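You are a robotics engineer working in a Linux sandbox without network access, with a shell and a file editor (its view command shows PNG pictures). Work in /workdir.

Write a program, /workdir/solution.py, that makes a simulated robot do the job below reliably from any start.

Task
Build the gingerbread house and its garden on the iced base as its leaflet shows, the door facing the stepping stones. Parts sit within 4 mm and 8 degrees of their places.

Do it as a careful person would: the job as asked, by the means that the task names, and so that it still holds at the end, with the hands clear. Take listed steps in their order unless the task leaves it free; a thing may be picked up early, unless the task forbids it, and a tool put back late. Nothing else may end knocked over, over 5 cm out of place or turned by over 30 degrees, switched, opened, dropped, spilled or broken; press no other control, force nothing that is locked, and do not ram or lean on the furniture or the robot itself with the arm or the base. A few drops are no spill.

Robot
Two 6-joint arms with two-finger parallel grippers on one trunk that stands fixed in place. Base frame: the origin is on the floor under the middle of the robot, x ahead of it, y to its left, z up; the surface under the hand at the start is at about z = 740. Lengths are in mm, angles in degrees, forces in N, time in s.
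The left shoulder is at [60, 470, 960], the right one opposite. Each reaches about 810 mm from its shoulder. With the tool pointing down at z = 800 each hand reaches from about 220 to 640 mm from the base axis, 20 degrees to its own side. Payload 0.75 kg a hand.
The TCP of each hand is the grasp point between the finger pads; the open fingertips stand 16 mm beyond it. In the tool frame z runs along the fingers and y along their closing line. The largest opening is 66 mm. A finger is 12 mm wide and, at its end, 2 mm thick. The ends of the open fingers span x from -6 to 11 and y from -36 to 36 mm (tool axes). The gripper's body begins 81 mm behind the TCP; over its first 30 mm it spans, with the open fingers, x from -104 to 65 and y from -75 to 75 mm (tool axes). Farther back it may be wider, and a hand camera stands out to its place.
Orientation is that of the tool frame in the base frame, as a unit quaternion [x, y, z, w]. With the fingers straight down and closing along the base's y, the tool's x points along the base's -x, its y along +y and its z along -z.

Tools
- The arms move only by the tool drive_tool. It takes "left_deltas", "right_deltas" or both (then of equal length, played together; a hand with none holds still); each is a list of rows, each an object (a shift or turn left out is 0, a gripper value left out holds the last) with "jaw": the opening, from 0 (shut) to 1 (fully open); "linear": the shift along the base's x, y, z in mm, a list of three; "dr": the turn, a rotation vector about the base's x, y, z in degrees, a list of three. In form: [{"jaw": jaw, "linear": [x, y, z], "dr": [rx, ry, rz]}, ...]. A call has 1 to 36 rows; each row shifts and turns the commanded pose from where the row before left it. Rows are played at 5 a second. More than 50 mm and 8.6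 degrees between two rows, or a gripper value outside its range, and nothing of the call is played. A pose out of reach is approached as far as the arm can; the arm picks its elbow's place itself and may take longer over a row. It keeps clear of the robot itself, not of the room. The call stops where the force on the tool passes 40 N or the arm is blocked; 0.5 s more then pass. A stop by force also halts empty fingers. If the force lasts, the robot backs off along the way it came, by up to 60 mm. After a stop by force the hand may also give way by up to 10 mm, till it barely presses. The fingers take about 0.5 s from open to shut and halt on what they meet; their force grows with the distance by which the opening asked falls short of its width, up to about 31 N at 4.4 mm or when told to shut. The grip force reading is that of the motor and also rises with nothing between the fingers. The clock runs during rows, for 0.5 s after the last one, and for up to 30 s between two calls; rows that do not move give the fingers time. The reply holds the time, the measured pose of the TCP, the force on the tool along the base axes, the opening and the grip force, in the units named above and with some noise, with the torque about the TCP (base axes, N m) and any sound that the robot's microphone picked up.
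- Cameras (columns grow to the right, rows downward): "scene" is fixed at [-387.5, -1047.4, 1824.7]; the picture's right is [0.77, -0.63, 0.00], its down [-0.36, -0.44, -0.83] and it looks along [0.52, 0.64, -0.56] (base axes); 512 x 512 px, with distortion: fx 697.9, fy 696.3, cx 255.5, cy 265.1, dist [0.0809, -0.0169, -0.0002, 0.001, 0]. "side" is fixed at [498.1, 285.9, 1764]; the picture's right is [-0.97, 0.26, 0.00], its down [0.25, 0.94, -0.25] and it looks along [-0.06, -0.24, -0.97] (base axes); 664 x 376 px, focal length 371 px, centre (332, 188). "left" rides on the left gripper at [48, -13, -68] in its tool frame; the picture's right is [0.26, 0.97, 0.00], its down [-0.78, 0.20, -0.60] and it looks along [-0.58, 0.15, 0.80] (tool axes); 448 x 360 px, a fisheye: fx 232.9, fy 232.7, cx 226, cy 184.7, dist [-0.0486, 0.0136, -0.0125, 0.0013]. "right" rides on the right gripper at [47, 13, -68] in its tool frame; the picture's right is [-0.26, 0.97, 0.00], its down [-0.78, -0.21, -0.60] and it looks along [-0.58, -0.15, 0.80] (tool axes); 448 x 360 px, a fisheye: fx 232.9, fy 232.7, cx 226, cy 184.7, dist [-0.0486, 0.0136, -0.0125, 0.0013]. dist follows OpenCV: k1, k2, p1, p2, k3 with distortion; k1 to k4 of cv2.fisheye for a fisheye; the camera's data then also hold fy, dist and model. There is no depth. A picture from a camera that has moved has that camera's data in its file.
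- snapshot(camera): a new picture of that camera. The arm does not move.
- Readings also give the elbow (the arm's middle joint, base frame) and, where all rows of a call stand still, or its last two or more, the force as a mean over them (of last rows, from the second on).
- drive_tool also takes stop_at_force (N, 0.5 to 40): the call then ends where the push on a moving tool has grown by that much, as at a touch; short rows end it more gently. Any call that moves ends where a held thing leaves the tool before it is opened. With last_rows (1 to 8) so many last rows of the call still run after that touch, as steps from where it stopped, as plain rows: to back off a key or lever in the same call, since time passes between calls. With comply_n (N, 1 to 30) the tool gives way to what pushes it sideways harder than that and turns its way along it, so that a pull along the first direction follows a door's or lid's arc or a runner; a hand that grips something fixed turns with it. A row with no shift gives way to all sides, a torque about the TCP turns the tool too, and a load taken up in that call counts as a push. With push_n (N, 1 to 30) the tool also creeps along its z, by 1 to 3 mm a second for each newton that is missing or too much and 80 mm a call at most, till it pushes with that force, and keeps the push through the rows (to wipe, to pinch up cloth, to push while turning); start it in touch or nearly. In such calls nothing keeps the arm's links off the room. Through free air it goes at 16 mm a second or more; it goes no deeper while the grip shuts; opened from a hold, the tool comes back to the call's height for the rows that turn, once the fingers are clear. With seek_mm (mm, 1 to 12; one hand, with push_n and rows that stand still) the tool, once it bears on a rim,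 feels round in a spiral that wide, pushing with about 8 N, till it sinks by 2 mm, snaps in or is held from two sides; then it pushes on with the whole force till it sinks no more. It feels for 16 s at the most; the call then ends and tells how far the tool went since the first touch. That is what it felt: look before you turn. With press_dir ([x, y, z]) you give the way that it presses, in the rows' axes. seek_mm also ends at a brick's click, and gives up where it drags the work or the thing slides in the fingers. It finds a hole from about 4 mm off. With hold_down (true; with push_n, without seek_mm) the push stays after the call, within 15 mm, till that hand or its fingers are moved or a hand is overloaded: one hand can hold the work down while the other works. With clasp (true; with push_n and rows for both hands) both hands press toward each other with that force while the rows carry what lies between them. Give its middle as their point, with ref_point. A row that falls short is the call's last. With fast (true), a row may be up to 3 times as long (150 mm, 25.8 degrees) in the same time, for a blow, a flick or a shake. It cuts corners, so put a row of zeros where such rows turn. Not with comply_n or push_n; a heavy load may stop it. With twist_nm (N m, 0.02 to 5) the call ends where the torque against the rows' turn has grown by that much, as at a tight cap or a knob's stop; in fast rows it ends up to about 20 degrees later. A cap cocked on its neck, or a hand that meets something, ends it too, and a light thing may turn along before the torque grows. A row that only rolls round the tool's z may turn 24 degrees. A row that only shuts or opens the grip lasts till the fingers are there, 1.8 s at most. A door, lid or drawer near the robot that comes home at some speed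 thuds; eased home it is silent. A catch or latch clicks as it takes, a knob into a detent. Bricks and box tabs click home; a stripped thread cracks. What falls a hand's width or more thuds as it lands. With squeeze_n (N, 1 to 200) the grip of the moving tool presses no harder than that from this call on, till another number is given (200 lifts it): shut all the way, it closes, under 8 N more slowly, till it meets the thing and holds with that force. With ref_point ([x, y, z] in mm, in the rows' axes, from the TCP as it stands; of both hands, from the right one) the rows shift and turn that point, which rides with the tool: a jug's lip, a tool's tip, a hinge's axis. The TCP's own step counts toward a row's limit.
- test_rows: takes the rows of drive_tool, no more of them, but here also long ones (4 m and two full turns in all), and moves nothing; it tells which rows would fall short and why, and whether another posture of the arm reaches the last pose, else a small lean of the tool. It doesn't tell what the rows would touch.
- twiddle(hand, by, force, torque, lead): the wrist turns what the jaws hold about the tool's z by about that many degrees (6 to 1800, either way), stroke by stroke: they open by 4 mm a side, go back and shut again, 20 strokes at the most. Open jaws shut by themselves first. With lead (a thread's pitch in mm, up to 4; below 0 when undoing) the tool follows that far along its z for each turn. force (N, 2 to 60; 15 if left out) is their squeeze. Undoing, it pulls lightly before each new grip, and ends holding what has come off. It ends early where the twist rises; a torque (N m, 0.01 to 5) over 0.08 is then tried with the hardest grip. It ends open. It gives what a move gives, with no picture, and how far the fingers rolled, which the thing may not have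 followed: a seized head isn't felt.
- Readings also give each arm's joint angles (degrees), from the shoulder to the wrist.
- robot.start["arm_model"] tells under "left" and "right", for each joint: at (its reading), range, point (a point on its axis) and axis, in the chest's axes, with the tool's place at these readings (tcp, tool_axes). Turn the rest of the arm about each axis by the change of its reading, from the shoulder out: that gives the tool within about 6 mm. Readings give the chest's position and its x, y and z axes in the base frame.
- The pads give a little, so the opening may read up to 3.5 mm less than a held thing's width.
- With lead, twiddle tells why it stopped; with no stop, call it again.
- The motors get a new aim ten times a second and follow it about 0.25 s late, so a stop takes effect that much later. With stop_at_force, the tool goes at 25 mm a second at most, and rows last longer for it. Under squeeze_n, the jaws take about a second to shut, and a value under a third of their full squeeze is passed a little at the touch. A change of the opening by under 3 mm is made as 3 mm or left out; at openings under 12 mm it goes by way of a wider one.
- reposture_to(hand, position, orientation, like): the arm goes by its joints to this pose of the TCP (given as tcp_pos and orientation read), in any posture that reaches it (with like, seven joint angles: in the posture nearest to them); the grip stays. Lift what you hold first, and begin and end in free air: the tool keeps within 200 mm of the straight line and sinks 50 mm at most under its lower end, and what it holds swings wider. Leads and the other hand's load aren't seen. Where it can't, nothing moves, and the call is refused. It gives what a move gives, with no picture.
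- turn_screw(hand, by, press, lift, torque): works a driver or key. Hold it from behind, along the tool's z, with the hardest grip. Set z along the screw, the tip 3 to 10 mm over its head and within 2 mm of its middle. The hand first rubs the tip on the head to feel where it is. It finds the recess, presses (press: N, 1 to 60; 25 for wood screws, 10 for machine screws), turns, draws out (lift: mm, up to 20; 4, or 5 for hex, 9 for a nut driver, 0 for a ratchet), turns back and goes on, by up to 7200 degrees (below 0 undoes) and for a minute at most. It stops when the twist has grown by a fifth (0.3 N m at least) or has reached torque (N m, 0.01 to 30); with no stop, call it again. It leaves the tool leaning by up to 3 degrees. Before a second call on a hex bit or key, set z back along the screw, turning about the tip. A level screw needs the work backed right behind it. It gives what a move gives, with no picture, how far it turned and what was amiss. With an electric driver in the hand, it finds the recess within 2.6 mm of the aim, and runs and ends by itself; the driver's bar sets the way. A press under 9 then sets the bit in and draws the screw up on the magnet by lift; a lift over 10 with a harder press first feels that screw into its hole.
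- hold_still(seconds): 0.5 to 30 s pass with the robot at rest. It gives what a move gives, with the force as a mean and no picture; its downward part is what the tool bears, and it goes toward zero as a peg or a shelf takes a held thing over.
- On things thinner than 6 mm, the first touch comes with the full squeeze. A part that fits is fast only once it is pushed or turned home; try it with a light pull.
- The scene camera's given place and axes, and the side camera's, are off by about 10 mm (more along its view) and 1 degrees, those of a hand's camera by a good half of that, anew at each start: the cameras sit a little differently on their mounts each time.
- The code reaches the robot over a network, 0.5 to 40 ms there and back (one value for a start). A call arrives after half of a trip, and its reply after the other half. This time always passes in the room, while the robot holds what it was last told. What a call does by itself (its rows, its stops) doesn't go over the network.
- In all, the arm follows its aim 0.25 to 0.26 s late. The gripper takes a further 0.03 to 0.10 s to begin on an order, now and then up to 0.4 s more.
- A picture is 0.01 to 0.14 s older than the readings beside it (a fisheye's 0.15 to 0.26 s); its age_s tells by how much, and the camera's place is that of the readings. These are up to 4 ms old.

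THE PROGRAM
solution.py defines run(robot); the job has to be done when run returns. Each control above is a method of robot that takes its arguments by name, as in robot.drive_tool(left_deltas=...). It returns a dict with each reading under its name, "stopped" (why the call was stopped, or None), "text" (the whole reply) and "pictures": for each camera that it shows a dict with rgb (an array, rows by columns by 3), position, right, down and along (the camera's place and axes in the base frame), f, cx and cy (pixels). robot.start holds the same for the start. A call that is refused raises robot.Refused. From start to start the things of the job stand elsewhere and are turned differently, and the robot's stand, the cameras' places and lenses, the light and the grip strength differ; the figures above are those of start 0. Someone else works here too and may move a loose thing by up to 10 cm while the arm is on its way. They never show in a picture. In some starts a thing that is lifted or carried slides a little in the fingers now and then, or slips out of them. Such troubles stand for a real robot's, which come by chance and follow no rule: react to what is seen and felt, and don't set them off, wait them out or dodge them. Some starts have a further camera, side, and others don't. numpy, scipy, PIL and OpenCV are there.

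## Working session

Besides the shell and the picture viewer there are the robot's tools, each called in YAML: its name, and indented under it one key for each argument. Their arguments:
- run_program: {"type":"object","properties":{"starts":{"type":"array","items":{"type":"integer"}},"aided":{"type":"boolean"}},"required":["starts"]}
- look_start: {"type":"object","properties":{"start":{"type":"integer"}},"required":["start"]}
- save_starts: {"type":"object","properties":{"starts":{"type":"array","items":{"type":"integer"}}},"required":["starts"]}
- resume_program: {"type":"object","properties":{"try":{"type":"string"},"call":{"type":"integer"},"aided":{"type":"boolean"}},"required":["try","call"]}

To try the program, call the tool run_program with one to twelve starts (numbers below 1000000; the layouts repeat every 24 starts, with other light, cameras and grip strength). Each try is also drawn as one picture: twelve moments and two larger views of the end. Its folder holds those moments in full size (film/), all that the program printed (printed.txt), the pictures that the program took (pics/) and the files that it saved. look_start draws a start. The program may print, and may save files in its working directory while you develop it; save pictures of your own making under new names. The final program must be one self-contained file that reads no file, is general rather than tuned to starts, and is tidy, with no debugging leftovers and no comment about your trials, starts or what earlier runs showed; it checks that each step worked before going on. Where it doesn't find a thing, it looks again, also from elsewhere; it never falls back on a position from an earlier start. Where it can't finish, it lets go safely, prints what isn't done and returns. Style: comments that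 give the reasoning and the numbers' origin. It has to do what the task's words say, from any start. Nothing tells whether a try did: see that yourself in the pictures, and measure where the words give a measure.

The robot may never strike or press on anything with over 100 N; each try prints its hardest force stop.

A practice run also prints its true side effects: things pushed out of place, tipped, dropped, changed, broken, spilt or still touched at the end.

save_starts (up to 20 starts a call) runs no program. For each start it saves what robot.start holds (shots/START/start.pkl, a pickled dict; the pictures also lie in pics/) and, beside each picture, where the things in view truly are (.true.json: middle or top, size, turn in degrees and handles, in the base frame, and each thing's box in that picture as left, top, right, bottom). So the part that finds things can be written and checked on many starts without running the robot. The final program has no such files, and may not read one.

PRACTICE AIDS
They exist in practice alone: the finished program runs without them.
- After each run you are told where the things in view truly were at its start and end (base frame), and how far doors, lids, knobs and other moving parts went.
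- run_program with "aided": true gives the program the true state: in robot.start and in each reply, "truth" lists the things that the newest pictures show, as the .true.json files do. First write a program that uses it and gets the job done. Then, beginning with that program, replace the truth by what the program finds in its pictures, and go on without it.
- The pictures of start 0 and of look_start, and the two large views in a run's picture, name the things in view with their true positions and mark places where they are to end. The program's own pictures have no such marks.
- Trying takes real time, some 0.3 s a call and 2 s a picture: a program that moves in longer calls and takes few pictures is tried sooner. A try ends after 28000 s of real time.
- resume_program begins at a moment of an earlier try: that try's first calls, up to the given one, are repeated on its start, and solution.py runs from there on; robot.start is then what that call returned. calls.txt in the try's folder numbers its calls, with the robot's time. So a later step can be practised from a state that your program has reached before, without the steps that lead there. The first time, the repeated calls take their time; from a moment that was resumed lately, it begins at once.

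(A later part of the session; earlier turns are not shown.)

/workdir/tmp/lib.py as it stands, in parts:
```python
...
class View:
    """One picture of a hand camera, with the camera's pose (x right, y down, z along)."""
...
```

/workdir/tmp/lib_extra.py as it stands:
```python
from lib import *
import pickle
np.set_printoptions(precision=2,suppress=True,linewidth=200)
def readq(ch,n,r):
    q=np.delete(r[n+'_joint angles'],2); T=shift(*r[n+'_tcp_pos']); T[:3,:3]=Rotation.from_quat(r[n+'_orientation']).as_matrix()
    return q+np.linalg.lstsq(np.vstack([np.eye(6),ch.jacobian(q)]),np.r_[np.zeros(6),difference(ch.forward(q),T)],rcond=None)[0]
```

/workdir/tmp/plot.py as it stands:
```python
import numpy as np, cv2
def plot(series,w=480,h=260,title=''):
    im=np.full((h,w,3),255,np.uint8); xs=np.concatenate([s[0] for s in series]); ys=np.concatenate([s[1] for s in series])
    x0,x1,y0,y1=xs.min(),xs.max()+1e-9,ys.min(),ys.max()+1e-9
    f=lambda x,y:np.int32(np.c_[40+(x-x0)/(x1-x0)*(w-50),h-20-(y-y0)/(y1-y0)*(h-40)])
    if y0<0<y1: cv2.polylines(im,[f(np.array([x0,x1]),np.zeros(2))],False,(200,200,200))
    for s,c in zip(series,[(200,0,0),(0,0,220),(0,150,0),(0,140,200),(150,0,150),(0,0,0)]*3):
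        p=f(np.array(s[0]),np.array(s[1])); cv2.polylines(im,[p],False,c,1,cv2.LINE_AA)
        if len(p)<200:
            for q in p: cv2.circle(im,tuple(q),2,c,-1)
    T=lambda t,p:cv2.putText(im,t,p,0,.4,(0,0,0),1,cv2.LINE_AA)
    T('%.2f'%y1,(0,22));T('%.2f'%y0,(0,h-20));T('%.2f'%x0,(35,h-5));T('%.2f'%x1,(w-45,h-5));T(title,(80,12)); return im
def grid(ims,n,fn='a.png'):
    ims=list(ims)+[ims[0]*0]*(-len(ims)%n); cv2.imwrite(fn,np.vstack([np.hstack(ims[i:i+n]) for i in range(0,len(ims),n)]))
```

run_program:
  starts: [0,1,2,3,4,5,6,7,8,9,10,11]
  aided: true

```text
start 0: the program ran to its end; ended at 101 s after 66 calls; force stops 0; side effects: none; picture: runs/020_start0/film.png
truly, at the start (base frame, mm): iced base middle [505.0, 56.0, 749.0], turned 179.0 degrees; side wall middle [463.0, 319.0, 775.0], turned -86.0 degrees; footed tree half middle [378.0, 357.0, 779.0], turned -86.0 degrees; pointed tree half middle [385.0, 268.0, 782.0], turned -86.0 degrees; side wall middle [504.0, 322.0, 775.0], turned -86.0 degrees; footed tree half middle [426.0, 271.0, 779.0], turned -86.0 degrees; pointed tree half middle [419.0, 361.0, 782.0], turned -86.0 degrees; door gable middle [586.0, 329.0, 791.0], turned -86.0 degrees; window gable middle [545.0, 325.0, 791.0], turned -86.0 degrees; chocolate fence middle [336.0, 375.0, 764.0], turned -86.0 degrees; chocolate fence middle [341.0, 309.0, 764.0], turned -86.0 degrees; chocolate fence middle [346.0, 244.0, 764.0], turned -86.0 degrees; lollipop middle [394.0, -201.0, 776.0], turned -178.0 degrees; roof panel middle [557.0, -132.0, 755.0], turned -6.0 degrees; lollipop middle [552.0, -277.0, 747.0], turned 61.0 degrees; roof panel middle [700.0, -283.0, 755.0], turned -146.0 degrees
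truly, at the end (base frame, mm): iced base middle [505.0, 56.0, 749.0], turned 179.0 degrees; side wall middle [463.0, 319.0, 775.0], turned -86.0 degrees; footed tree half middle [378.0, 357.0, 779.0], turned -86.0 degrees; pointed tree half middle [385.0, 268.0, 782.0], turned -86.0 degrees; side wall middle [504.0, 322.0, 775.0], turned -86.0 degrees; footed tree half middle [426.0, 271.0, 779.0], turned -86.0 degrees; pointed tree half middle [419.0, 361.0, 782.0], turned -86.0 degrees; door gable middle [586.0, 329.0, 791.0], turned -86.0 degrees; window gable middle [545.0, 325.0, 791.0], turned -86.0 degrees; chocolate fence middle [336.0, 375.0, 764.0], turned -86.0 degrees; chocolate fence middle [341.0, 309.0, 764.0], turned -86.0 degrees; chocolate fence middle [346.0, 244.0, 764.0], turned -86.0 degrees; lollipop middle [394.0, -201.0, 776.0], turned -178.0 degrees; roof panel middle [557.0, -132.0, 755.0], turned -6.0 degrees; lollipop middle [552.0, -277.0, 747.0], turned 61.0 degrees; roof panel middle [700.0, -283.0, 755.0], turned -146.0 degrees

start 1: the program ran to its end; ended at 101 s after 67 calls; force stops 0; side effects: none; picture: runs/020_start1/film.png
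truly, at the start (base frame, mm): iced base middle [556.0, 67.0, 749.0], turned 174.0 degrees; side wall middle [495.0, 310.0, 775.0], turned -91.0 degrees; footed tree half middle [413.0, 356.0, 779.0], turned -91.0 degrees; pointed tree half middle [412.0, 266.0, 782.0], turned -91.0 degrees; side wall middle [536.0, 310.0, 775.0], turned -91.0 degrees; footed tree half middle [453.0, 265.0, 779.0], turned -91.0 degrees; pointed tree half middle [454.0, 355.0, 782.0], turned -91.0 degrees; door gable middle [618.0, 309.0, 791.0], turned -91.0 degrees; window gable middle [577.0, 309.0, 791.0], turned -91.0 degrees; chocolate fence middle [372.0, 377.0, 764.0], turned -91.0 degrees; chocolate fence middle [372.0, 311.0, 764.0], turned -91.0 degrees; chocolate fence middle [371.0, 245.0, 764.0], turned -91.0 degrees; lollipop middle [375.0, -121.0, 747.0], turned 175.0 degrees; roof panel middle [223.0, -213.0, 755.0], turned -25.0 degrees; lollipop middle [308.0, -15.0, 747.0], turned 91.0 degrees; roof panel middle [768.0, -276.0, 755.0], turned -113.0 degrees
truly, at the end (base frame, mm): iced base middle [556.0, 67.0, 749.0], turned 174.0 degrees; side wall middle [495.0, 310.0, 775.0], turned -91.0 degrees; footed tree half middle [413.0, 356.0, 779.0], turned -91.0 degrees; pointed tree half middle [412.0, 266.0, 782.0], turned -91.0 degrees; side wall middle [536.0, 310.0, 775.0], turned -91.0 degrees; footed tree half middle [453.0, 265.0, 779.0], turned -91.0 degrees; pointed tree half middle [454.0, 355.0, 782.0], turned -91.0 degrees; door gable middle [618.0, 309.0, 791.0], turned -91.0 degrees; window gable middle [577.0, 309.0, 791.0], turned -91.0 degrees; chocolate fence middle [372.0, 377.0, 764.0], turned -91.0 degrees; chocolate fence middle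 [372.0, 311.0, 764.0], turned -91.0 degrees; chocolate fence middle [371.0, 245.0, 764.0], turned -91.0 degrees; lollipop middle [375.0, -121.0, 747.0], turned 175.0 degrees; roof panel middle [223.0, -213.0, 755.0], turned -25.0 degrees; lollipop middle [308.0, -15.0, 747.0], turned 91.0 degrees; roof panel middle [768.0, -276.0, 755.0], turned -113.0 degrees

start 2: the program ran to its end; ended at 99 s after 67 calls; force stops 0; side effects: none; picture: runs/020_start2/film.png
truly, at the start (base frame, mm): iced base middle [472.0, 41.0, 749.0], turned 86.0 degrees; side wall middle [464.0, 318.0, 775.0], turned -89.0 degrees; footed tree half middle [382.0, 362.0, 779.0], turned -89.0 degrees; pointed tree half middle [383.0, 272.0, 782.0], turned -89.0 degrees; side wall middle [505.0, 319.0, 775.0], turned -89.0 degrees; footed tree half middle [424.0, 273.0, 779.0], turned -89.0 degrees; pointed tree half middle [423.0, 363.0, 782.0], turned -89.0 degrees; door gable middle [587.0, 320.0, 791.0], turned -89.0 degrees; window gable middle [546.0, 319.0, 791.0], turned -89.0 degrees; chocolate fence middle [340.0, 382.0, 764.0], turned -89.0 degrees; chocolate fence middle [341.0, 316.0, 764.0], turned -89.0 degrees; chocolate fence middle [342.0, 250.0, 764.0], turned -89.0 degrees; lollipop middle [747.0, -249.0, 747.0], turned -103.0 degrees; roof panel middle [555.0, -223.0, 755.0], turned -10.0 degrees; lollipop middle [632.0, -54.0, 747.0], turned -4.0 degrees; roof panel middle [658.0, -200.0, 755.0], turned 0.0 degrees
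truly, at the end (base frame, mm): iced base middle [472.0, 41.0, 749.0], turned 86.0 degrees; side wall middle [464.0, 318.0, 775.0], turned -89.0 degrees; footed tree half middle [382.0, 362.0, 779.0], turned -89.0 degrees; pointed tree half middle [383.0, 272.0, 782.0], turned -89.0 degrees; side wall middle [505.0, 319.0, 775.0], turned -89.0 degrees; footed tree half middle [424.0, 273.0, 779.0], turned -89.0 degrees; pointed tree half middle [423.0, 363.0, 782.0], turned -89.0 degrees; door gable middle [587.0, 320.0, 791.0], turned -89.0 degrees; window gable middle [546.0, 319.0, 791.0], turned -89.0 degrees; chocolate fence middle [340.0, 382.0, 764.0], turned -89.0 degrees; chocolate fence middle [341.0, 316.0, 764.0], turned -89.0 degrees; chocolate fence middle [342.0, 250.0, 764.0], turned -89.0 degrees; lollipop middle [747.0, -249.0, 747.0], turned -103.0 degrees; roof panel middle [555.0, -223.0, 755.0], turned -10.0 degrees; lollipop middle [632.0, -54.0, 747.0], turned -4.0 degrees; roof panel middle [658.0, -200.0, 755.0], turned 0.0 degrees

start 3: the program ran to its end; ended at 87 s after 64 calls; force stops 0; side effects: none; picture: runs/020_start3/film.png
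truly, at the start (base frame, mm): iced base middle [449.0, 77.0, 749.0], turned 180.0 degrees; side wall middle [467.0, 318.0, 775.0], turned -89.0 degrees; footed tree half middle [384.0, 361.0, 779.0], turned -89.0 degrees; pointed tree half middle [386.0, 271.0, 782.0], turned -89.0 degrees; side wall middle [508.0, 319.0, 775.0], turned -89.0 degrees; footed tree half middle [427.0, 272.0, 779.0], turned -89.0 degrees; pointed tree half middle [425.0, 362.0, 782.0], turned -89.0 degrees; door gable middle [590.0, 321.0, 791.0], turned -89.0 degrees; window gable middle [549.0, 320.0, 791.0], turned -89.0 degrees; chocolate fence middle [342.0, 381.0, 764.0], turned -89.0 degrees; chocolate fence middle [344.0, 315.0, 764.0], turned -89.0 degrees; chocolate fence middle [345.0, 249.0, 764.0], turned -89.0 degrees; lollipop middle [361.0, -136.0, 747.0], turned 164.0 degrees; roof panel middle [554.0, -166.0, 755.0], turned 14.0 degrees; lollipop middle [281.0, -287.0, 747.0], turned 37.0 degrees; roof panel middle [731.0, -183.0, 755.0], turned -8.0 degrees
truly, at the end (base frame, mm): iced base middle [449.0, 77.0, 749.0], turned 180.0 degrees; side wall middle [467.0, 318.0, 775.0], turned -89.0 degrees; footed tree half middle [384.0, 361.0, 779.0], turned -89.0 degrees; pointed tree half middle [386.0, 271.0, 782.0], turned -89.0 degrees; side wall middle [508.0, 319.0, 775.0], turned -89.0 degrees; footed tree half middle [427.0, 272.0, 779.0], turned -89.0 degrees; pointed tree half middle [425.0, 362.0, 782.0], turned -89.0 degrees; door gable middle [590.0, 321.0, 791.0], turned -89.0 degrees; window gable middle [549.0, 320.0, 791.0], turned -89.0 degrees; chocolate fence middle [342.0, 381.0, 764.0], turned -89.0 degrees; chocolate fence middle [344.0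, 315.0, 764.0], turned -89.0 degrees; chocolate fence middle [345.0, 249.0, 764.0], turned -89.0 degrees; lollipop middle [361.0, -136.0, 747.0], turned 164.0 degrees; roof panel middle [554.0, -166.0, 755.0], turned 14.0 degrees; lollipop middle [281.0, -287.0, 747.0], turned 37.0 degrees; roof panel middle [731.0, -183.0, 755.0], turned -8.0 degrees

start 4: the program ran to its end; ended at 102 s after 66 calls; force stops 0; side effects: none; picture: runs/020_start4/film.png
truly, at the start (base frame, mm): iced base middle [506.0, 42.0, 749.0], turned 92.0 degrees; side wall middle [536.0, 318.0, 775.0], turned -81.0 degrees; footed tree half middle [449.0, 350.0, 779.0], turned -81.0 degrees; pointed tree half middle [462.0, 261.0, 782.0], turned -81.0 degrees; side wall middle [577.0, 324.0, 775.0], turned -81.0 degrees; footed tree half middle [503.0, 267.0, 779.0], turned -81.0 degrees; pointed tree half middle [489.0, 356.0, 782.0], turned -81.0 degrees; door gable middle [658.0, 336.0, 791.0], turned -81.0 degrees; window gable middle [617.0, 330.0, 791.0], turned -81.0 degrees; chocolate fence middle [405.0, 364.0, 764.0], turned -81.0 degrees; chocolate fence middle [415.0, 299.0, 764.0], turned -81.0 degrees; chocolate fence middle [425.0, 234.0, 764.0], turned -81.0 degrees; lollipop middle [324.0, -1.0, 747.0], turned 147.0 degrees; roof panel middle [547.0, -183.0, 755.0], turned -24.0 degrees; lollipop middle [680.0, -104.0, 747.0], turned -105.0 degrees; roof panel middle [658.0, -200.0, 755.0], turned 0.0 degrees
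truly, at the end (base frame, mm): iced base middle [506.0, 42.0, 749.0], turned 92.0 degrees; side wall middle [536.0, 318.0, 775.0], turned -81.0 degrees; footed tree half middle [449.0, 350.0, 779.0], turned -81.0 degrees; pointed tree half middle [462.0, 261.0, 782.0], turned -81.0 degrees; side wall middle [577.0, 324.0, 775.0], turned -81.0 degrees; footed tree half middle [503.0, 267.0, 779.0], turned -81.0 degrees; pointed tree half middle [489.0, 356.0, 782.0], turned -81.0 degrees; door gable middle [658.0, 336.0, 791.0], turned -81.0 degrees; window gable middle [617.0, 330.0, 791.0], turned -81.0 degrees; chocolate fence middle [405.0, 364.0, 764.0], turned -81.0 degrees; chocolate fence middle [415.0, 299.0, 764.0], turned -81.0 degrees; chocolate fence middle [425.0, 234.0, 764.0], turned -81.0 degrees; lollipop middle [324.0, -1.0, 747.0], turned 147.0 degrees; roof panel middle [547.0, -183.0, 755.0], turned -24.0 degrees; lollipop middle [680.0, -104.0, 747.0], turned -105.0 degrees; roof panel middle [658.0, -200.0, 755.0], turned 0.0 degrees

start 5: the program ran to its end; ended at 105 s after 67 calls; force stops 0; side effects: none; picture: runs/020_start5/film.png
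truly, at the start (base frame, mm): iced base middle [544.0, 73.0, 749.0], turned -89.0 degrees; side wall middle [486.0, 367.0, 775.0], turned -90.0 degrees; footed tree half middle [403.0, 411.0, 779.0], turned -90.0 degrees; pointed tree half middle [404.0, 321.0, 782.0], turned -90.0 degrees; side wall middle [527.0, 367.0, 775.0], turned -90.0 degrees; footed tree half middle [445.0, 322.0, 779.0], turned -90.0 degrees; pointed tree half middle [444.0, 412.0, 782.0], turned -90.0 degrees; door gable middle [609.0, 368.0, 791.0], turned -90.0 degrees; window gable middle [568.0, 368.0, 791.0], turned -90.0 degrees; chocolate fence middle [362.0, 432.0, 764.0], turned -90.0 degrees; chocolate fence middle [363.0, 366.0, 764.0], turned -90.0 degrees; chocolate fence middle [363.0, 300.0, 764.0], turned -90.0 degrees; lollipop middle [368.0, 126.0, 747.0], turned 61.0 degrees; roof panel middle [553.0, -154.0, 755.0], turned 2.0 degrees; lollipop middle [402.0, 184.0, 747.0], turned -169.0 degrees; roof panel middle [675.0, -192.0, 755.0], turned 6.0 degrees
truly, at the end (base frame, mm): iced base middle [544.0, 73.0, 749.0], turned -89.0 degrees; side wall middle [486.0, 367.0, 775.0], turned -90.0 degrees; footed tree half middle [403.0, 411.0, 779.0], turned -90.0 degrees; pointed tree half middle [404.0, 321.0, 782.0], turned -90.0 degrees; side wall middle [527.0, 367.0, 775.0], turned -90.0 degrees; footed tree half middle [445.0, 322.0, 779.0], turned -90.0 degrees; pointed tree half middle [444.0, 412.0, 782.0], turned -90.0 degrees; door gable middle [609.0, 368.0, 791.0], turned -90.0 degrees; window gable middle [568.0, 368.0, 791.0], turned -90.0 degrees; chocolate fence middle [362.0, 432.0, 764.0], turned -90.0 degrees; chocolate fence middle [363.0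, 366.0, 764.0], turned -90.0 degrees; chocolate fence middle [363.0, 300.0, 764.0], turned -90.0 degrees; lollipop middle [368.0, 126.0, 747.0], turned 61.0 degrees; roof panel middle [553.0, -154.0, 755.0], turned 2.0 degrees; lollipop middle [402.0, 184.0, 747.0], turned -169.0 degrees; roof panel middle [675.0, -192.0, 755.0], turned 6.0 degrees

start 6: the program ran to its end; ended at 86 s after 65 calls; force stops 0; side effects: none; picture: runs/020_start6/film.png
truly, at the start (base frame, mm): iced base middle [509.0, 30.0, 749.0], turned -94.0 degrees; side wall middle [462.0, 342.0, 775.0], turned -94.0 degrees; footed tree half middle [383.0, 393.0, 779.0], turned -94.0 degrees; pointed tree half middle [377.0, 303.0, 782.0], turned -94.0 degrees; side wall middle [503.0, 339.0, 775.0], turned -94.0 degrees; footed tree half middle [418.0, 300.0, 779.0], turned -94.0 degrees; pointed tree half middle [424.0, 390.0, 782.0], turned -94.0 degrees; door gable middle [584.0, 334.0, 791.0], turned -94.0 degrees; window gable middle [544.0, 337.0, 791.0], turned -94.0 degrees; chocolate fence middle [343.0, 416.0, 764.0], turned -94.0 degrees; chocolate fence middle [339.0, 351.0, 764.0], turned -94.0 degrees; chocolate fence middle [335.0, 285.0, 764.0], turned -94.0 degrees; lollipop middle [582.0, -364.0, 741.0], turned 166.0 degrees; roof panel middle [578.0, -215.0, 755.0], turned -5.0 degrees; lollipop middle [325.0, -135.0, 747.0], turned 176.0 degrees; roof panel middle [722.0, -279.0, 755.0], turned -111.0 degrees
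truly, at the end (base frame, mm): iced base middle [509.0, 30.0, 749.0], turned -94.0 degrees; side wall middle [462.0, 342.0, 775.0], turned -94.0 degrees; footed tree half middle [383.0, 393.0, 779.0], turned -94.0 degrees; pointed tree half middle [377.0, 303.0, 782.0], turned -94.0 degrees; side wall middle [503.0, 339.0, 775.0], turned -94.0 degrees; footed tree half middle [418.0, 300.0, 779.0], turned -94.0 degrees; pointed tree half middle [424.0, 390.0, 782.0], turned -94.0 degrees; door gable middle [584.0, 334.0, 791.0], turned -94.0 degrees; window gable middle [544.0, 337.0, 791.0], turned -94.0 degrees; chocolate fence middle [343.0, 416.0, 764.0], turned -94.0 degrees; chocolate fence middle [339.0, 351.0, 764.0], turned -94.0 degrees; chocolate fence middle [335.0, 285.0, 764.0], turned -94.0 degrees; lollipop middle [582.0, -364.0, 741.0], turned 166.0 degrees; roof panel middle [578.0, -215.0, 755.0], turned -5.0 degrees; lollipop middle [325.0, -135.0, 747.0], turned 176.0 degrees; roof panel middle [722.0, -279.0, 755.0], turned -111.0 degrees

start 7: the program ran to its end; ended at 95 s after 64 calls; force stops 0; side effects: none; picture: runs/020_start7/film.png
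truly, at the start (base frame, mm): iced base middle [552.0, -20.0, 749.0], turned 22.0 degrees; side wall middle [570.0, 287.0, 775.0], turned -81.0 degrees; footed tree half middle [482.0, 319.0, 779.0], turned -81.0 degrees; pointed tree half middle [496.0, 230.0, 782.0], turned -81.0 degrees; side wall middle [610.0, 294.0, 775.0], turned -81.0 degrees; footed tree half middle [536.0, 237.0, 779.0], turned -81.0 degrees; pointed tree half middle [522.0, 326.0, 782.0], turned -81.0 degrees; door gable middle [691.0, 306.0, 791.0], turned -81.0 degrees; window gable middle [651.0, 300.0, 791.0], turned -81.0 degrees; chocolate fence middle [438.0, 334.0, 764.0], turned -81.0 degrees; chocolate fence middle [448.0, 269.0, 764.0], turned -81.0 degrees; chocolate fence middle [458.0, 204.0, 764.0], turned -81.0 degrees; lollipop middle [590.0, -344.0, 747.0], turned 9.0 degrees; roof panel middle [615.0, -239.0, 755.0], turned 0.0 degrees; lollipop middle [322.0, -270.0, 747.0], turned 114.0 degrees; roof panel middle [708.0, -266.0, 755.0], turned -1.0 degrees
truly, at the end (base frame, mm): iced base middle [552.0, -20.0, 749.0], turned 22.0 degrees; side wall middle [570.0, 287.0, 775.0], turned -81.0 degrees; footed tree half middle [482.0, 319.0, 779.0], turned -81.0 degrees; pointed tree half middle [496.0, 230.0, 782.0], turned -81.0 degrees; side wall middle [610.0, 294.0, 775.0], turned -81.0 degrees; footed tree half middle [536.0, 237.0, 779.0], turned -81.0 degrees; pointed tree half middle [522.0, 326.0, 782.0], turned -81.0 degrees; door gable middle [691.0, 306.0, 791.0], turned -81.0 degrees; window gable middle [651.0, 300.0, 791.0], turned -81.0 degrees; chocolate fence middle [438.0, 334.0, 764.0], turned -81.0 degrees; chocolate fence middle [448.0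, 269.0, 764.0], turned -81.0 degrees; chocolate fence middle [458.0, 204.0, 764.0], turned -81.0 degrees; lollipop middle [590.0, -344.0, 747.0], turned 9.0 degrees; roof panel middle [615.0, -239.0, 755.0], turned 0.0 degrees; lollipop middle [322.0, -270.0, 747.0], turned 114.0 degrees; roof panel middle [708.0, -266.0, 755.0], turned -1.0 degrees

start 8: the program ran to its end; ended at 100 s after 66 calls; force stops 0; side effects: none; picture: runs/020_start8/film.png
truly, at the start (base frame, mm): iced base middle [552.0, -70.0, 749.0], turned -90.0 degrees; side wall middle [539.0, 187.0, 775.0], turned -89.0 degrees; footed tree half middle [456.0, 231.0, 779.0], turned -89.0 degrees; pointed tree half middle [457.0, 141.0, 782.0], turned -89.0 degrees; side wall middle [580.0, 187.0, 775.0], turned -89.0 degrees; footed tree half middle [498.0, 141.0, 779.0], turned -89.0 degrees; pointed tree half middle [497.0, 231.0, 782.0], turned -89.0 degrees; door gable middle [662.0, 189.0, 791.0], turned -89.0 degrees; window gable middle [621.0, 188.0, 791.0], turned -89.0 degrees; chocolate fence middle [415.0, 251.0, 764.0], turned -89.0 degrees; chocolate fence middle [416.0, 185.0, 764.0], turned -89.0 degrees; chocolate fence middle [417.0, 119.0, 764.0], turned -89.0 degrees; lollipop middle [568.0, -312.0, 747.0], turned 21.0 degrees; roof panel middle [334.0, -48.0, 755.0], turned 63.0 degrees; lollipop middle [336.0, -193.0, 748.0], turned -59.0 degrees; roof panel middle [675.0, -340.0, 755.0], turned 12.0 degrees
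truly, at the end (base frame, mm): iced base middle [552.0, -70.0, 749.0], turned -90.0 degrees; side wall middle [539.0, 187.0, 775.0], turned -89.0 degrees; footed tree half middle [456.0, 231.0, 779.0], turned -89.0 degrees; pointed tree half middle [457.0, 141.0, 782.0], turned -89.0 degrees; side wall middle [580.0, 187.0, 775.0], turned -89.0 degrees; footed tree half middle [498.0, 141.0, 779.0], turned -89.0 degrees; pointed tree half middle [497.0, 231.0, 782.0], turned -89.0 degrees; door gable middle [662.0, 189.0, 791.0], turned -89.0 degrees; window gable middle [621.0, 188.0, 791.0], turned -89.0 degrees; chocolate fence middle [415.0, 251.0, 764.0], turned -89.0 degrees; chocolate fence middle [416.0, 185.0, 764.0], turned -89.0 degrees; chocolate fence middle [417.0, 119.0, 764.0], turned -89.0 degrees; lollipop middle [568.0, -312.0, 747.0], turned 21.0 degrees; roof panel middle [334.0, -48.0, 755.0], turned 63.0 degrees; lollipop middle [336.0, -193.0, 748.0], turned -59.0 degrees; roof panel middle [675.0, -340.0, 755.0], turned 12.0 degrees

start 9: the program ran to its end; ended at 96 s after 66 calls; force stops 0; side effects: none; picture: runs/020_start9/film.png
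truly, at the start (base frame, mm): iced base middle [447.0, -7.0, 749.0], turned 178.0 degrees; side wall middle [533.0, 222.0, 775.0], turned -88.0 degrees; footed tree half middle [449.0, 264.0, 779.0], turned -88.0 degrees; pointed tree half middle [452.0, 174.0, 782.0], turned -88.0 degrees; side wall middle [574.0, 223.0, 775.0], turned -88.0 degrees; footed tree half middle [493.0, 175.0, 779.0], turned -88.0 degrees; pointed tree half middle [490.0, 265.0, 782.0], turned -88.0 degrees; door gable middle [656.0, 226.0, 791.0], turned -88.0 degrees; window gable middle [615.0, 224.0, 791.0], turned -88.0 degrees; chocolate fence middle [408.0, 283.0, 764.0], turned -88.0 degrees; chocolate fence middle [410.0, 218.0, 764.0], turned -88.0 degrees; chocolate fence middle [412.0, 152.0, 764.0], turned -88.0 degrees; lollipop middle [309.0, -244.0, 747.0], turned 160.0 degrees; roof panel middle [561.0, -233.0, 755.0], turned 1.0 degrees; lollipop middle [383.0, -214.0, 747.0], turned 15.0 degrees; roof panel middle [687.0, -319.0, 755.0], turned 160.0 degrees
truly, at the end (base frame, mm): iced base middle [447.0, -7.0, 749.0], turned 178.0 degrees; side wall middle [533.0, 222.0, 775.0], turned -88.0 degrees; footed tree half middle [449.0, 264.0, 779.0], turned -88.0 degrees; pointed tree half middle [452.0, 174.0, 782.0], turned -88.0 degrees; side wall middle [574.0, 223.0, 775.0], turned -88.0 degrees; footed tree half middle [493.0, 175.0, 779.0], turned -88.0 degrees; pointed tree half middle [490.0, 265.0, 782.0], turned -88.0 degrees; door gable middle [656.0, 226.0, 791.0], turned -88.0 degrees; window gable middle [615.0, 224.0, 791.0], turned -88.0 degrees; chocolate fence middle [408.0, 283.0, 764.0], turned -88.0 degrees; chocolate fence middle [410.0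, 218.0, 764.0], turned -88.0 degrees; chocolate fence middle [412.0, 152.0, 764.0], turned -88.0 degrees; lollipop middle [309.0, -244.0, 747.0], turned 160.0 degrees; roof panel middle [561.0, -233.0, 755.0], turned 1.0 degrees; lollipop middle [383.0, -214.0, 747.0], turned 15.0 degrees; roof panel middle [687.0, -319.0, 755.0], turned 160.0 degrees

start 10: the program ran to its end; ended at 97 s after 66 calls; force stops 0; side effects: none; picture: runs/020_start10/film.png
truly, at the start (base frame, mm): iced base middle [509.0, -70.0, 749.0], turned -90.0 degrees; side wall middle [487.0, 214.0, 775.0], turned -95.0 degrees; footed tree half middle [409.0, 265.0, 779.0], turned -95.0 degrees; pointed tree half middle [402.0, 176.0, 782.0], turned -95.0 degrees; side wall middle [528.0, 210.0, 775.0], turned -95.0 degrees; footed tree half middle [443.0, 172.0, 779.0], turned -95.0 degrees; pointed tree half middle [450.0, 262.0, 782.0], turned -95.0 degrees; door gable middle [610.0, 204.0, 791.0], turned -95.0 degrees; window gable middle [569.0, 207.0, 791.0], turned -95.0 degrees; chocolate fence middle [370.0, 290.0, 764.0], turned -95.0 degrees; chocolate fence middle [365.0, 224.0, 764.0], turned -95.0 degrees; chocolate fence middle [360.0, 158.0, 764.0], turned -95.0 degrees; lollipop middle [277.0, 54.0, 747.0], turned 119.0 degrees; roof panel middle [552.0, -299.0, 755.0], turned 4.0 degrees; lollipop middle [642.0, -230.0, 747.0], turned 161.0 degrees; roof panel middle [758.0, -384.0, 755.0], turned -39.0 degrees
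truly, at the end (base frame, mm): iced base middle [509.0, -70.0, 749.0], turned -90.0 degrees; side wall middle [487.0, 214.0, 775.0], turned -95.0 degrees; footed tree half middle [409.0, 265.0, 779.0], turned -95.0 degrees; pointed tree half middle [402.0, 176.0, 782.0], turned -95.0 degrees; side wall middle [528.0, 210.0, 775.0], turned -95.0 degrees; footed tree half middle [443.0, 172.0, 779.0], turned -95.0 degrees; pointed tree half middle [450.0, 262.0, 782.0], turned -95.0 degrees; door gable middle [610.0, 204.0, 791.0], turned -95.0 degrees; window gable middle [569.0, 207.0, 791.0], turned -95.0 degrees; chocolate fence middle [370.0, 290.0, 764.0], turned -95.0 degrees; chocolate fence middle [365.0, 224.0, 764.0], turned -95.0 degrees; chocolate fence middle [360.0, 158.0, 764.0], turned -95.0 degrees; lollipop middle [277.0, 54.0, 747.0], turned 119.0 degrees; roof panel middle [552.0, -299.0, 755.0], turned 4.0 degrees; lollipop middle [642.0, -230.0, 747.0], turned 161.0 degrees; roof panel middle [758.0, -384.0, 755.0], turned -39.0 degrees

start 11: the program ran to its end; ended at 99 s after 64 calls; force stops 0; side effects: none; picture: runs/020_start11/film.png
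truly, at the start (base frame, mm): iced base middle [556.0, -12.0, 749.0], turned 2.0 degrees; side wall middle [444.0, 262.0, 775.0], turned -101.0 degrees; footed tree half middle [372.0, 322.0, 779.0], turned -101.0 degrees; pointed tree half middle [355.0, 234.0, 782.0], turned -101.0 degrees; side wall middle [484.0, 254.0, 775.0], turned -101.0 degrees; footed tree half middle [395.0, 226.0, 779.0], turned -101.0 degrees; pointed tree half middle [413.0, 314.0, 782.0], turned -101.0 degrees; door gable middle [564.0, 238.0, 791.0], turned -101.0 degrees; window gable middle [524.0, 246.0, 791.0], turned -101.0 degrees; chocolate fence middle [336.0, 351.0, 764.0], turned -101.0 degrees; chocolate fence middle [323.0, 286.0, 764.0], turned -101.0 degrees; chocolate fence middle [310.0, 222.0, 764.0], turned -101.0 degrees; lollipop middle [336.0, -30.0, 747.0], turned 89.0 degrees; roof panel middle [322.0, -149.0, 755.0], turned 148.0 degrees; lollipop middle [551.0, -179.0, 747.0], turned 108.0 degrees; roof panel middle [743.0, -273.0, 755.0], turned -14.0 degrees
truly, at the end (base frame, mm): iced base middle [556.0, -12.0, 749.0], turned 2.0 degrees; side wall middle [444.0, 262.0, 775.0], turned -101.0 degrees; footed tree half middle [372.0, 322.0, 779.0], turned -101.0 degrees; pointed tree half middle [355.0, 234.0, 782.0], turned -101.0 degrees; side wall middle [484.0, 254.0, 775.0], turned -101.0 degrees; footed tree half middle [395.0, 226.0, 779.0], turned -101.0 degrees; pointed tree half middle [413.0, 314.0, 782.0], turned -101.0 degrees; door gable middle [564.0, 238.0, 791.0], turned -101.0 degrees; window gable middle [524.0, 246.0, 791.0], turned -101.0 degrees; chocolate fence middle [336.0, 351.0, 764.0], turned -101.0 degrees; chocolate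 fence middle [323.0, 286.0, 764.0], turned -101.0 degrees; chocolate fence middle [310.0, 222.0, 764.0], turned -101.0 degrees; lollipop middle [336.0, -30.0, 747.0], turned 89.0 degrees; roof panel middle [322.0, -149.0, 755.0], turned 148.0 degrees; lollipop middle [551.0, -179.0, 747.0], turned 108.0 degrees; roof panel middle [743.0, -273.0, 755.0], turned -14.0 degrees
```

```bash
cd /workdir/tmp; for k in 0 1 2 3 4 5 6 7 8 9 10 11; do grep -h -A0 "worst" ../runs/020_start$k/note.txt | cut -c1-70; grep -c Trace ../runs/020_start$k/note.txt; done | paste - -; cat > data.py <<'EOF'
from vt1 import *
def load(path):
    L=pickle.load(open(path if path.endswith('.pkl') else f'/workdir/runs/{path}/log.pkl','rb')); out=[]
    for d in L['views']:
        p={**d['pic'],'rgb':cv2.imdecode(d['pic']['rgb'],1)}
        v=View(p,d['pose'],d['hands']); v.balance=d['balance']; v.d=d; out.append(v)
    return out,L
def label(im,t):
    im=np.ascontiguousarray(im); cv2.putText(im,str(t),(4,14),0,.5,(0,255,255),1,cv2.LINE_AA); return im
def bgr(v): return np.uint8(v.rgb[...,::-1])
EOF
python3 -c "
from data import *
V,L=load('020_start6')
tile([label(bgr(v),i) for i,v in enumerate(V)][-12:],4)"
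```

```text
[  55   68  10] worst 1.8141436500799708 cost 18.429207945108075 [ -0.	0
[  53   67  10] worst 2.6039259948951856 cost 28.96704174270668 [-1.99	0
[  53   66  10] worst 1.4216539883120016 cost 16.08701882049446 [-1.24	0
[  43   54  10] worst 1.7578159359111125 cost 16.67237922565668 [ 0.42	0
[  55   70  10] worst 3.782254860795682 cost 47.84921068841947 [ 1.57 	0
[  55   72  10] worst 1.4766960347776514 cost 11.3801587427467 [ -0.01	0
[  46   53  10] worst 1.915543104211033 cost 20.117605140831966 [-0.74	0
[  52   60  10] worst 2.373462918030153 cost 23.249827518259714 [-0.56	0
[  53   68  10] worst 2.6467053170098547 cost 29.142816676441655 [ 0.3	0
[  48   63  10] worst 3.8520588316293236 cost 73.71199974736108 [ 1.66	0
[  53   64  10] worst 2.060902236888558 cost 20.993148034985673 [-1.18	0
[  50   64  10] worst 1.9769465023027868 cost 21.3535571111103 [-1.61 	0
```

View /workdir/tmp/a.png

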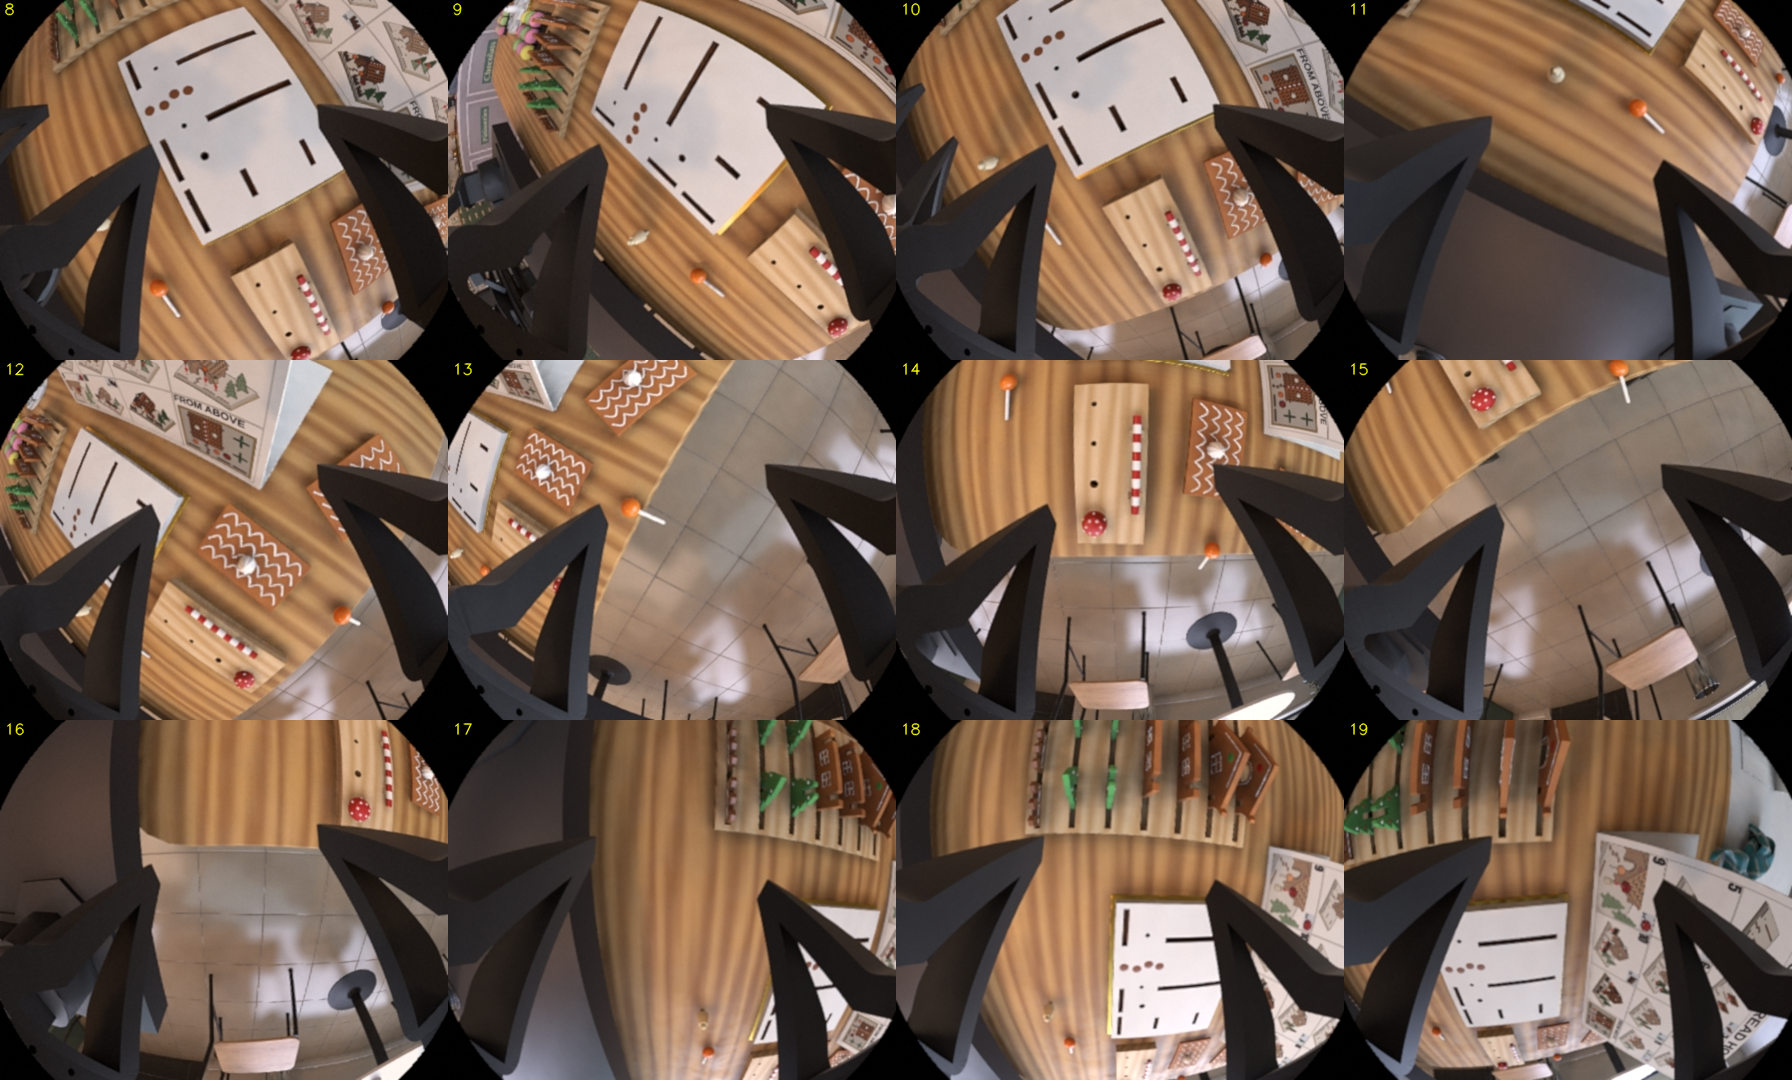

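```bash
cd /workdir; ls runs | tr '\n' ' '; for d in runs/001* runs/002* runs/003* runs/004*; do echo $d $(ls $d/pics | grep -c png); done; cd tmp; python3 -c "
import cv2,glob,numpy as np
from plot import grid
F=[f for d in ('001','002','003') for f in sorted(glob.glob('../runs/%s*/pics/*.png'%d)) if '000_' not in f and ('left' in f or 'right' in f)]
print(len(F))
ims=[]
for f in F[:40]:
    im=cv2.resize(cv2.imread(f),(224,180)); cv2.putText(im,f[8:11]+f.split('/')[-1][:5],(3,12),0,.45,(0,255,255)); ims.append(im)
grid(ims,8)"
```

```text
003_start0 004_start0 005_start0 005_start10 005_start9 006_start0 007_start0 008_start0 009_start1 009_start2 010_start2 011_start2 012_start2 013_start2 014_start0 015_start0 016_start0 017_start0 018_start0 018_start1 018_start2 018_start3 019_start0 020_start0 020_start1 020_start10 020_start11 020_start2 020_start3 020_start4 020_start5 020_start6 020_start7 020_start8 020_start9 runs/001* 0
runs/002* 0
runs/003_start0 5
runs/004_start0 16
1ls: cannot access 'runs/001*/pics': No such file or directory
ls: cannot access 'runs/002*/pics': No such file or directory
```

View /workdir/tmp/a.png

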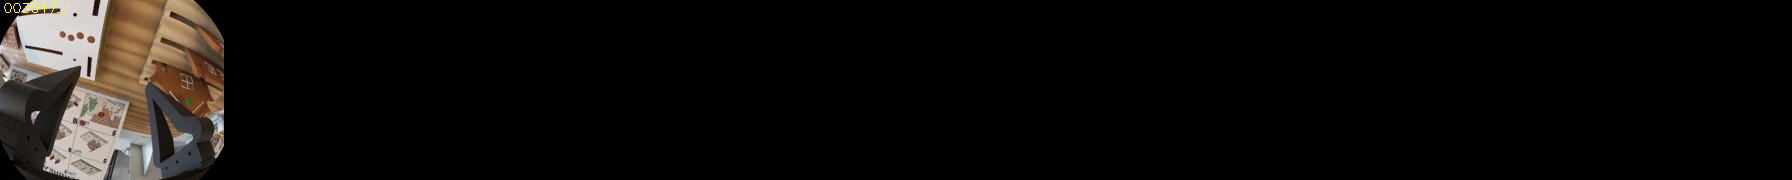

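```bash
cd /workdir/tmp; python3 -c "
import cv2,glob,numpy as np
from plot import grid
F=[f for d in ('004',) for f in sorted(glob.glob('../runs/%s*/pics/*.png'%d)) if '000_' not in f and ('left' in f or 'right' in f)]
ims=[]
for f in F[:40]:
    im=cv2.resize(cv2.imread(f),(224,180)); cv2.putText(im,f.split('/')[-1][:5],(3,12),0,.45,(0,255,255)); ims.append(im)
grid(ims,6)"
```

```text
(no output)
```

View /workdir/tmp/a.png

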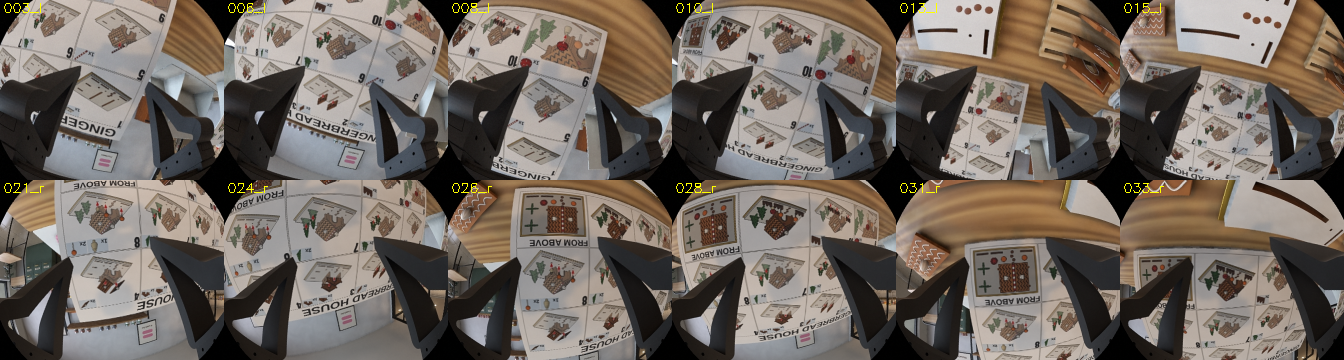

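```bash
cd /workdir/tmp; python3 -c "
import cv2,glob,numpy as np
g=lambda n:cv2.imread(glob.glob('../runs/004_start0/pics/%s*.png'%n)[0])
def c(n,x0,y0,x1,y1,w=640):
    im=g(n)[y0:y1,x0:x1][::-1,::-1]; return cv2.resize(im,(w,560),interpolation=cv2.INTER_LANCZOS4)
cv2.imwrite('a.png',np.hstack([c('026',140,15,290,146),c('008',150,0,310,140)]))"
```

```text
(no output)
```

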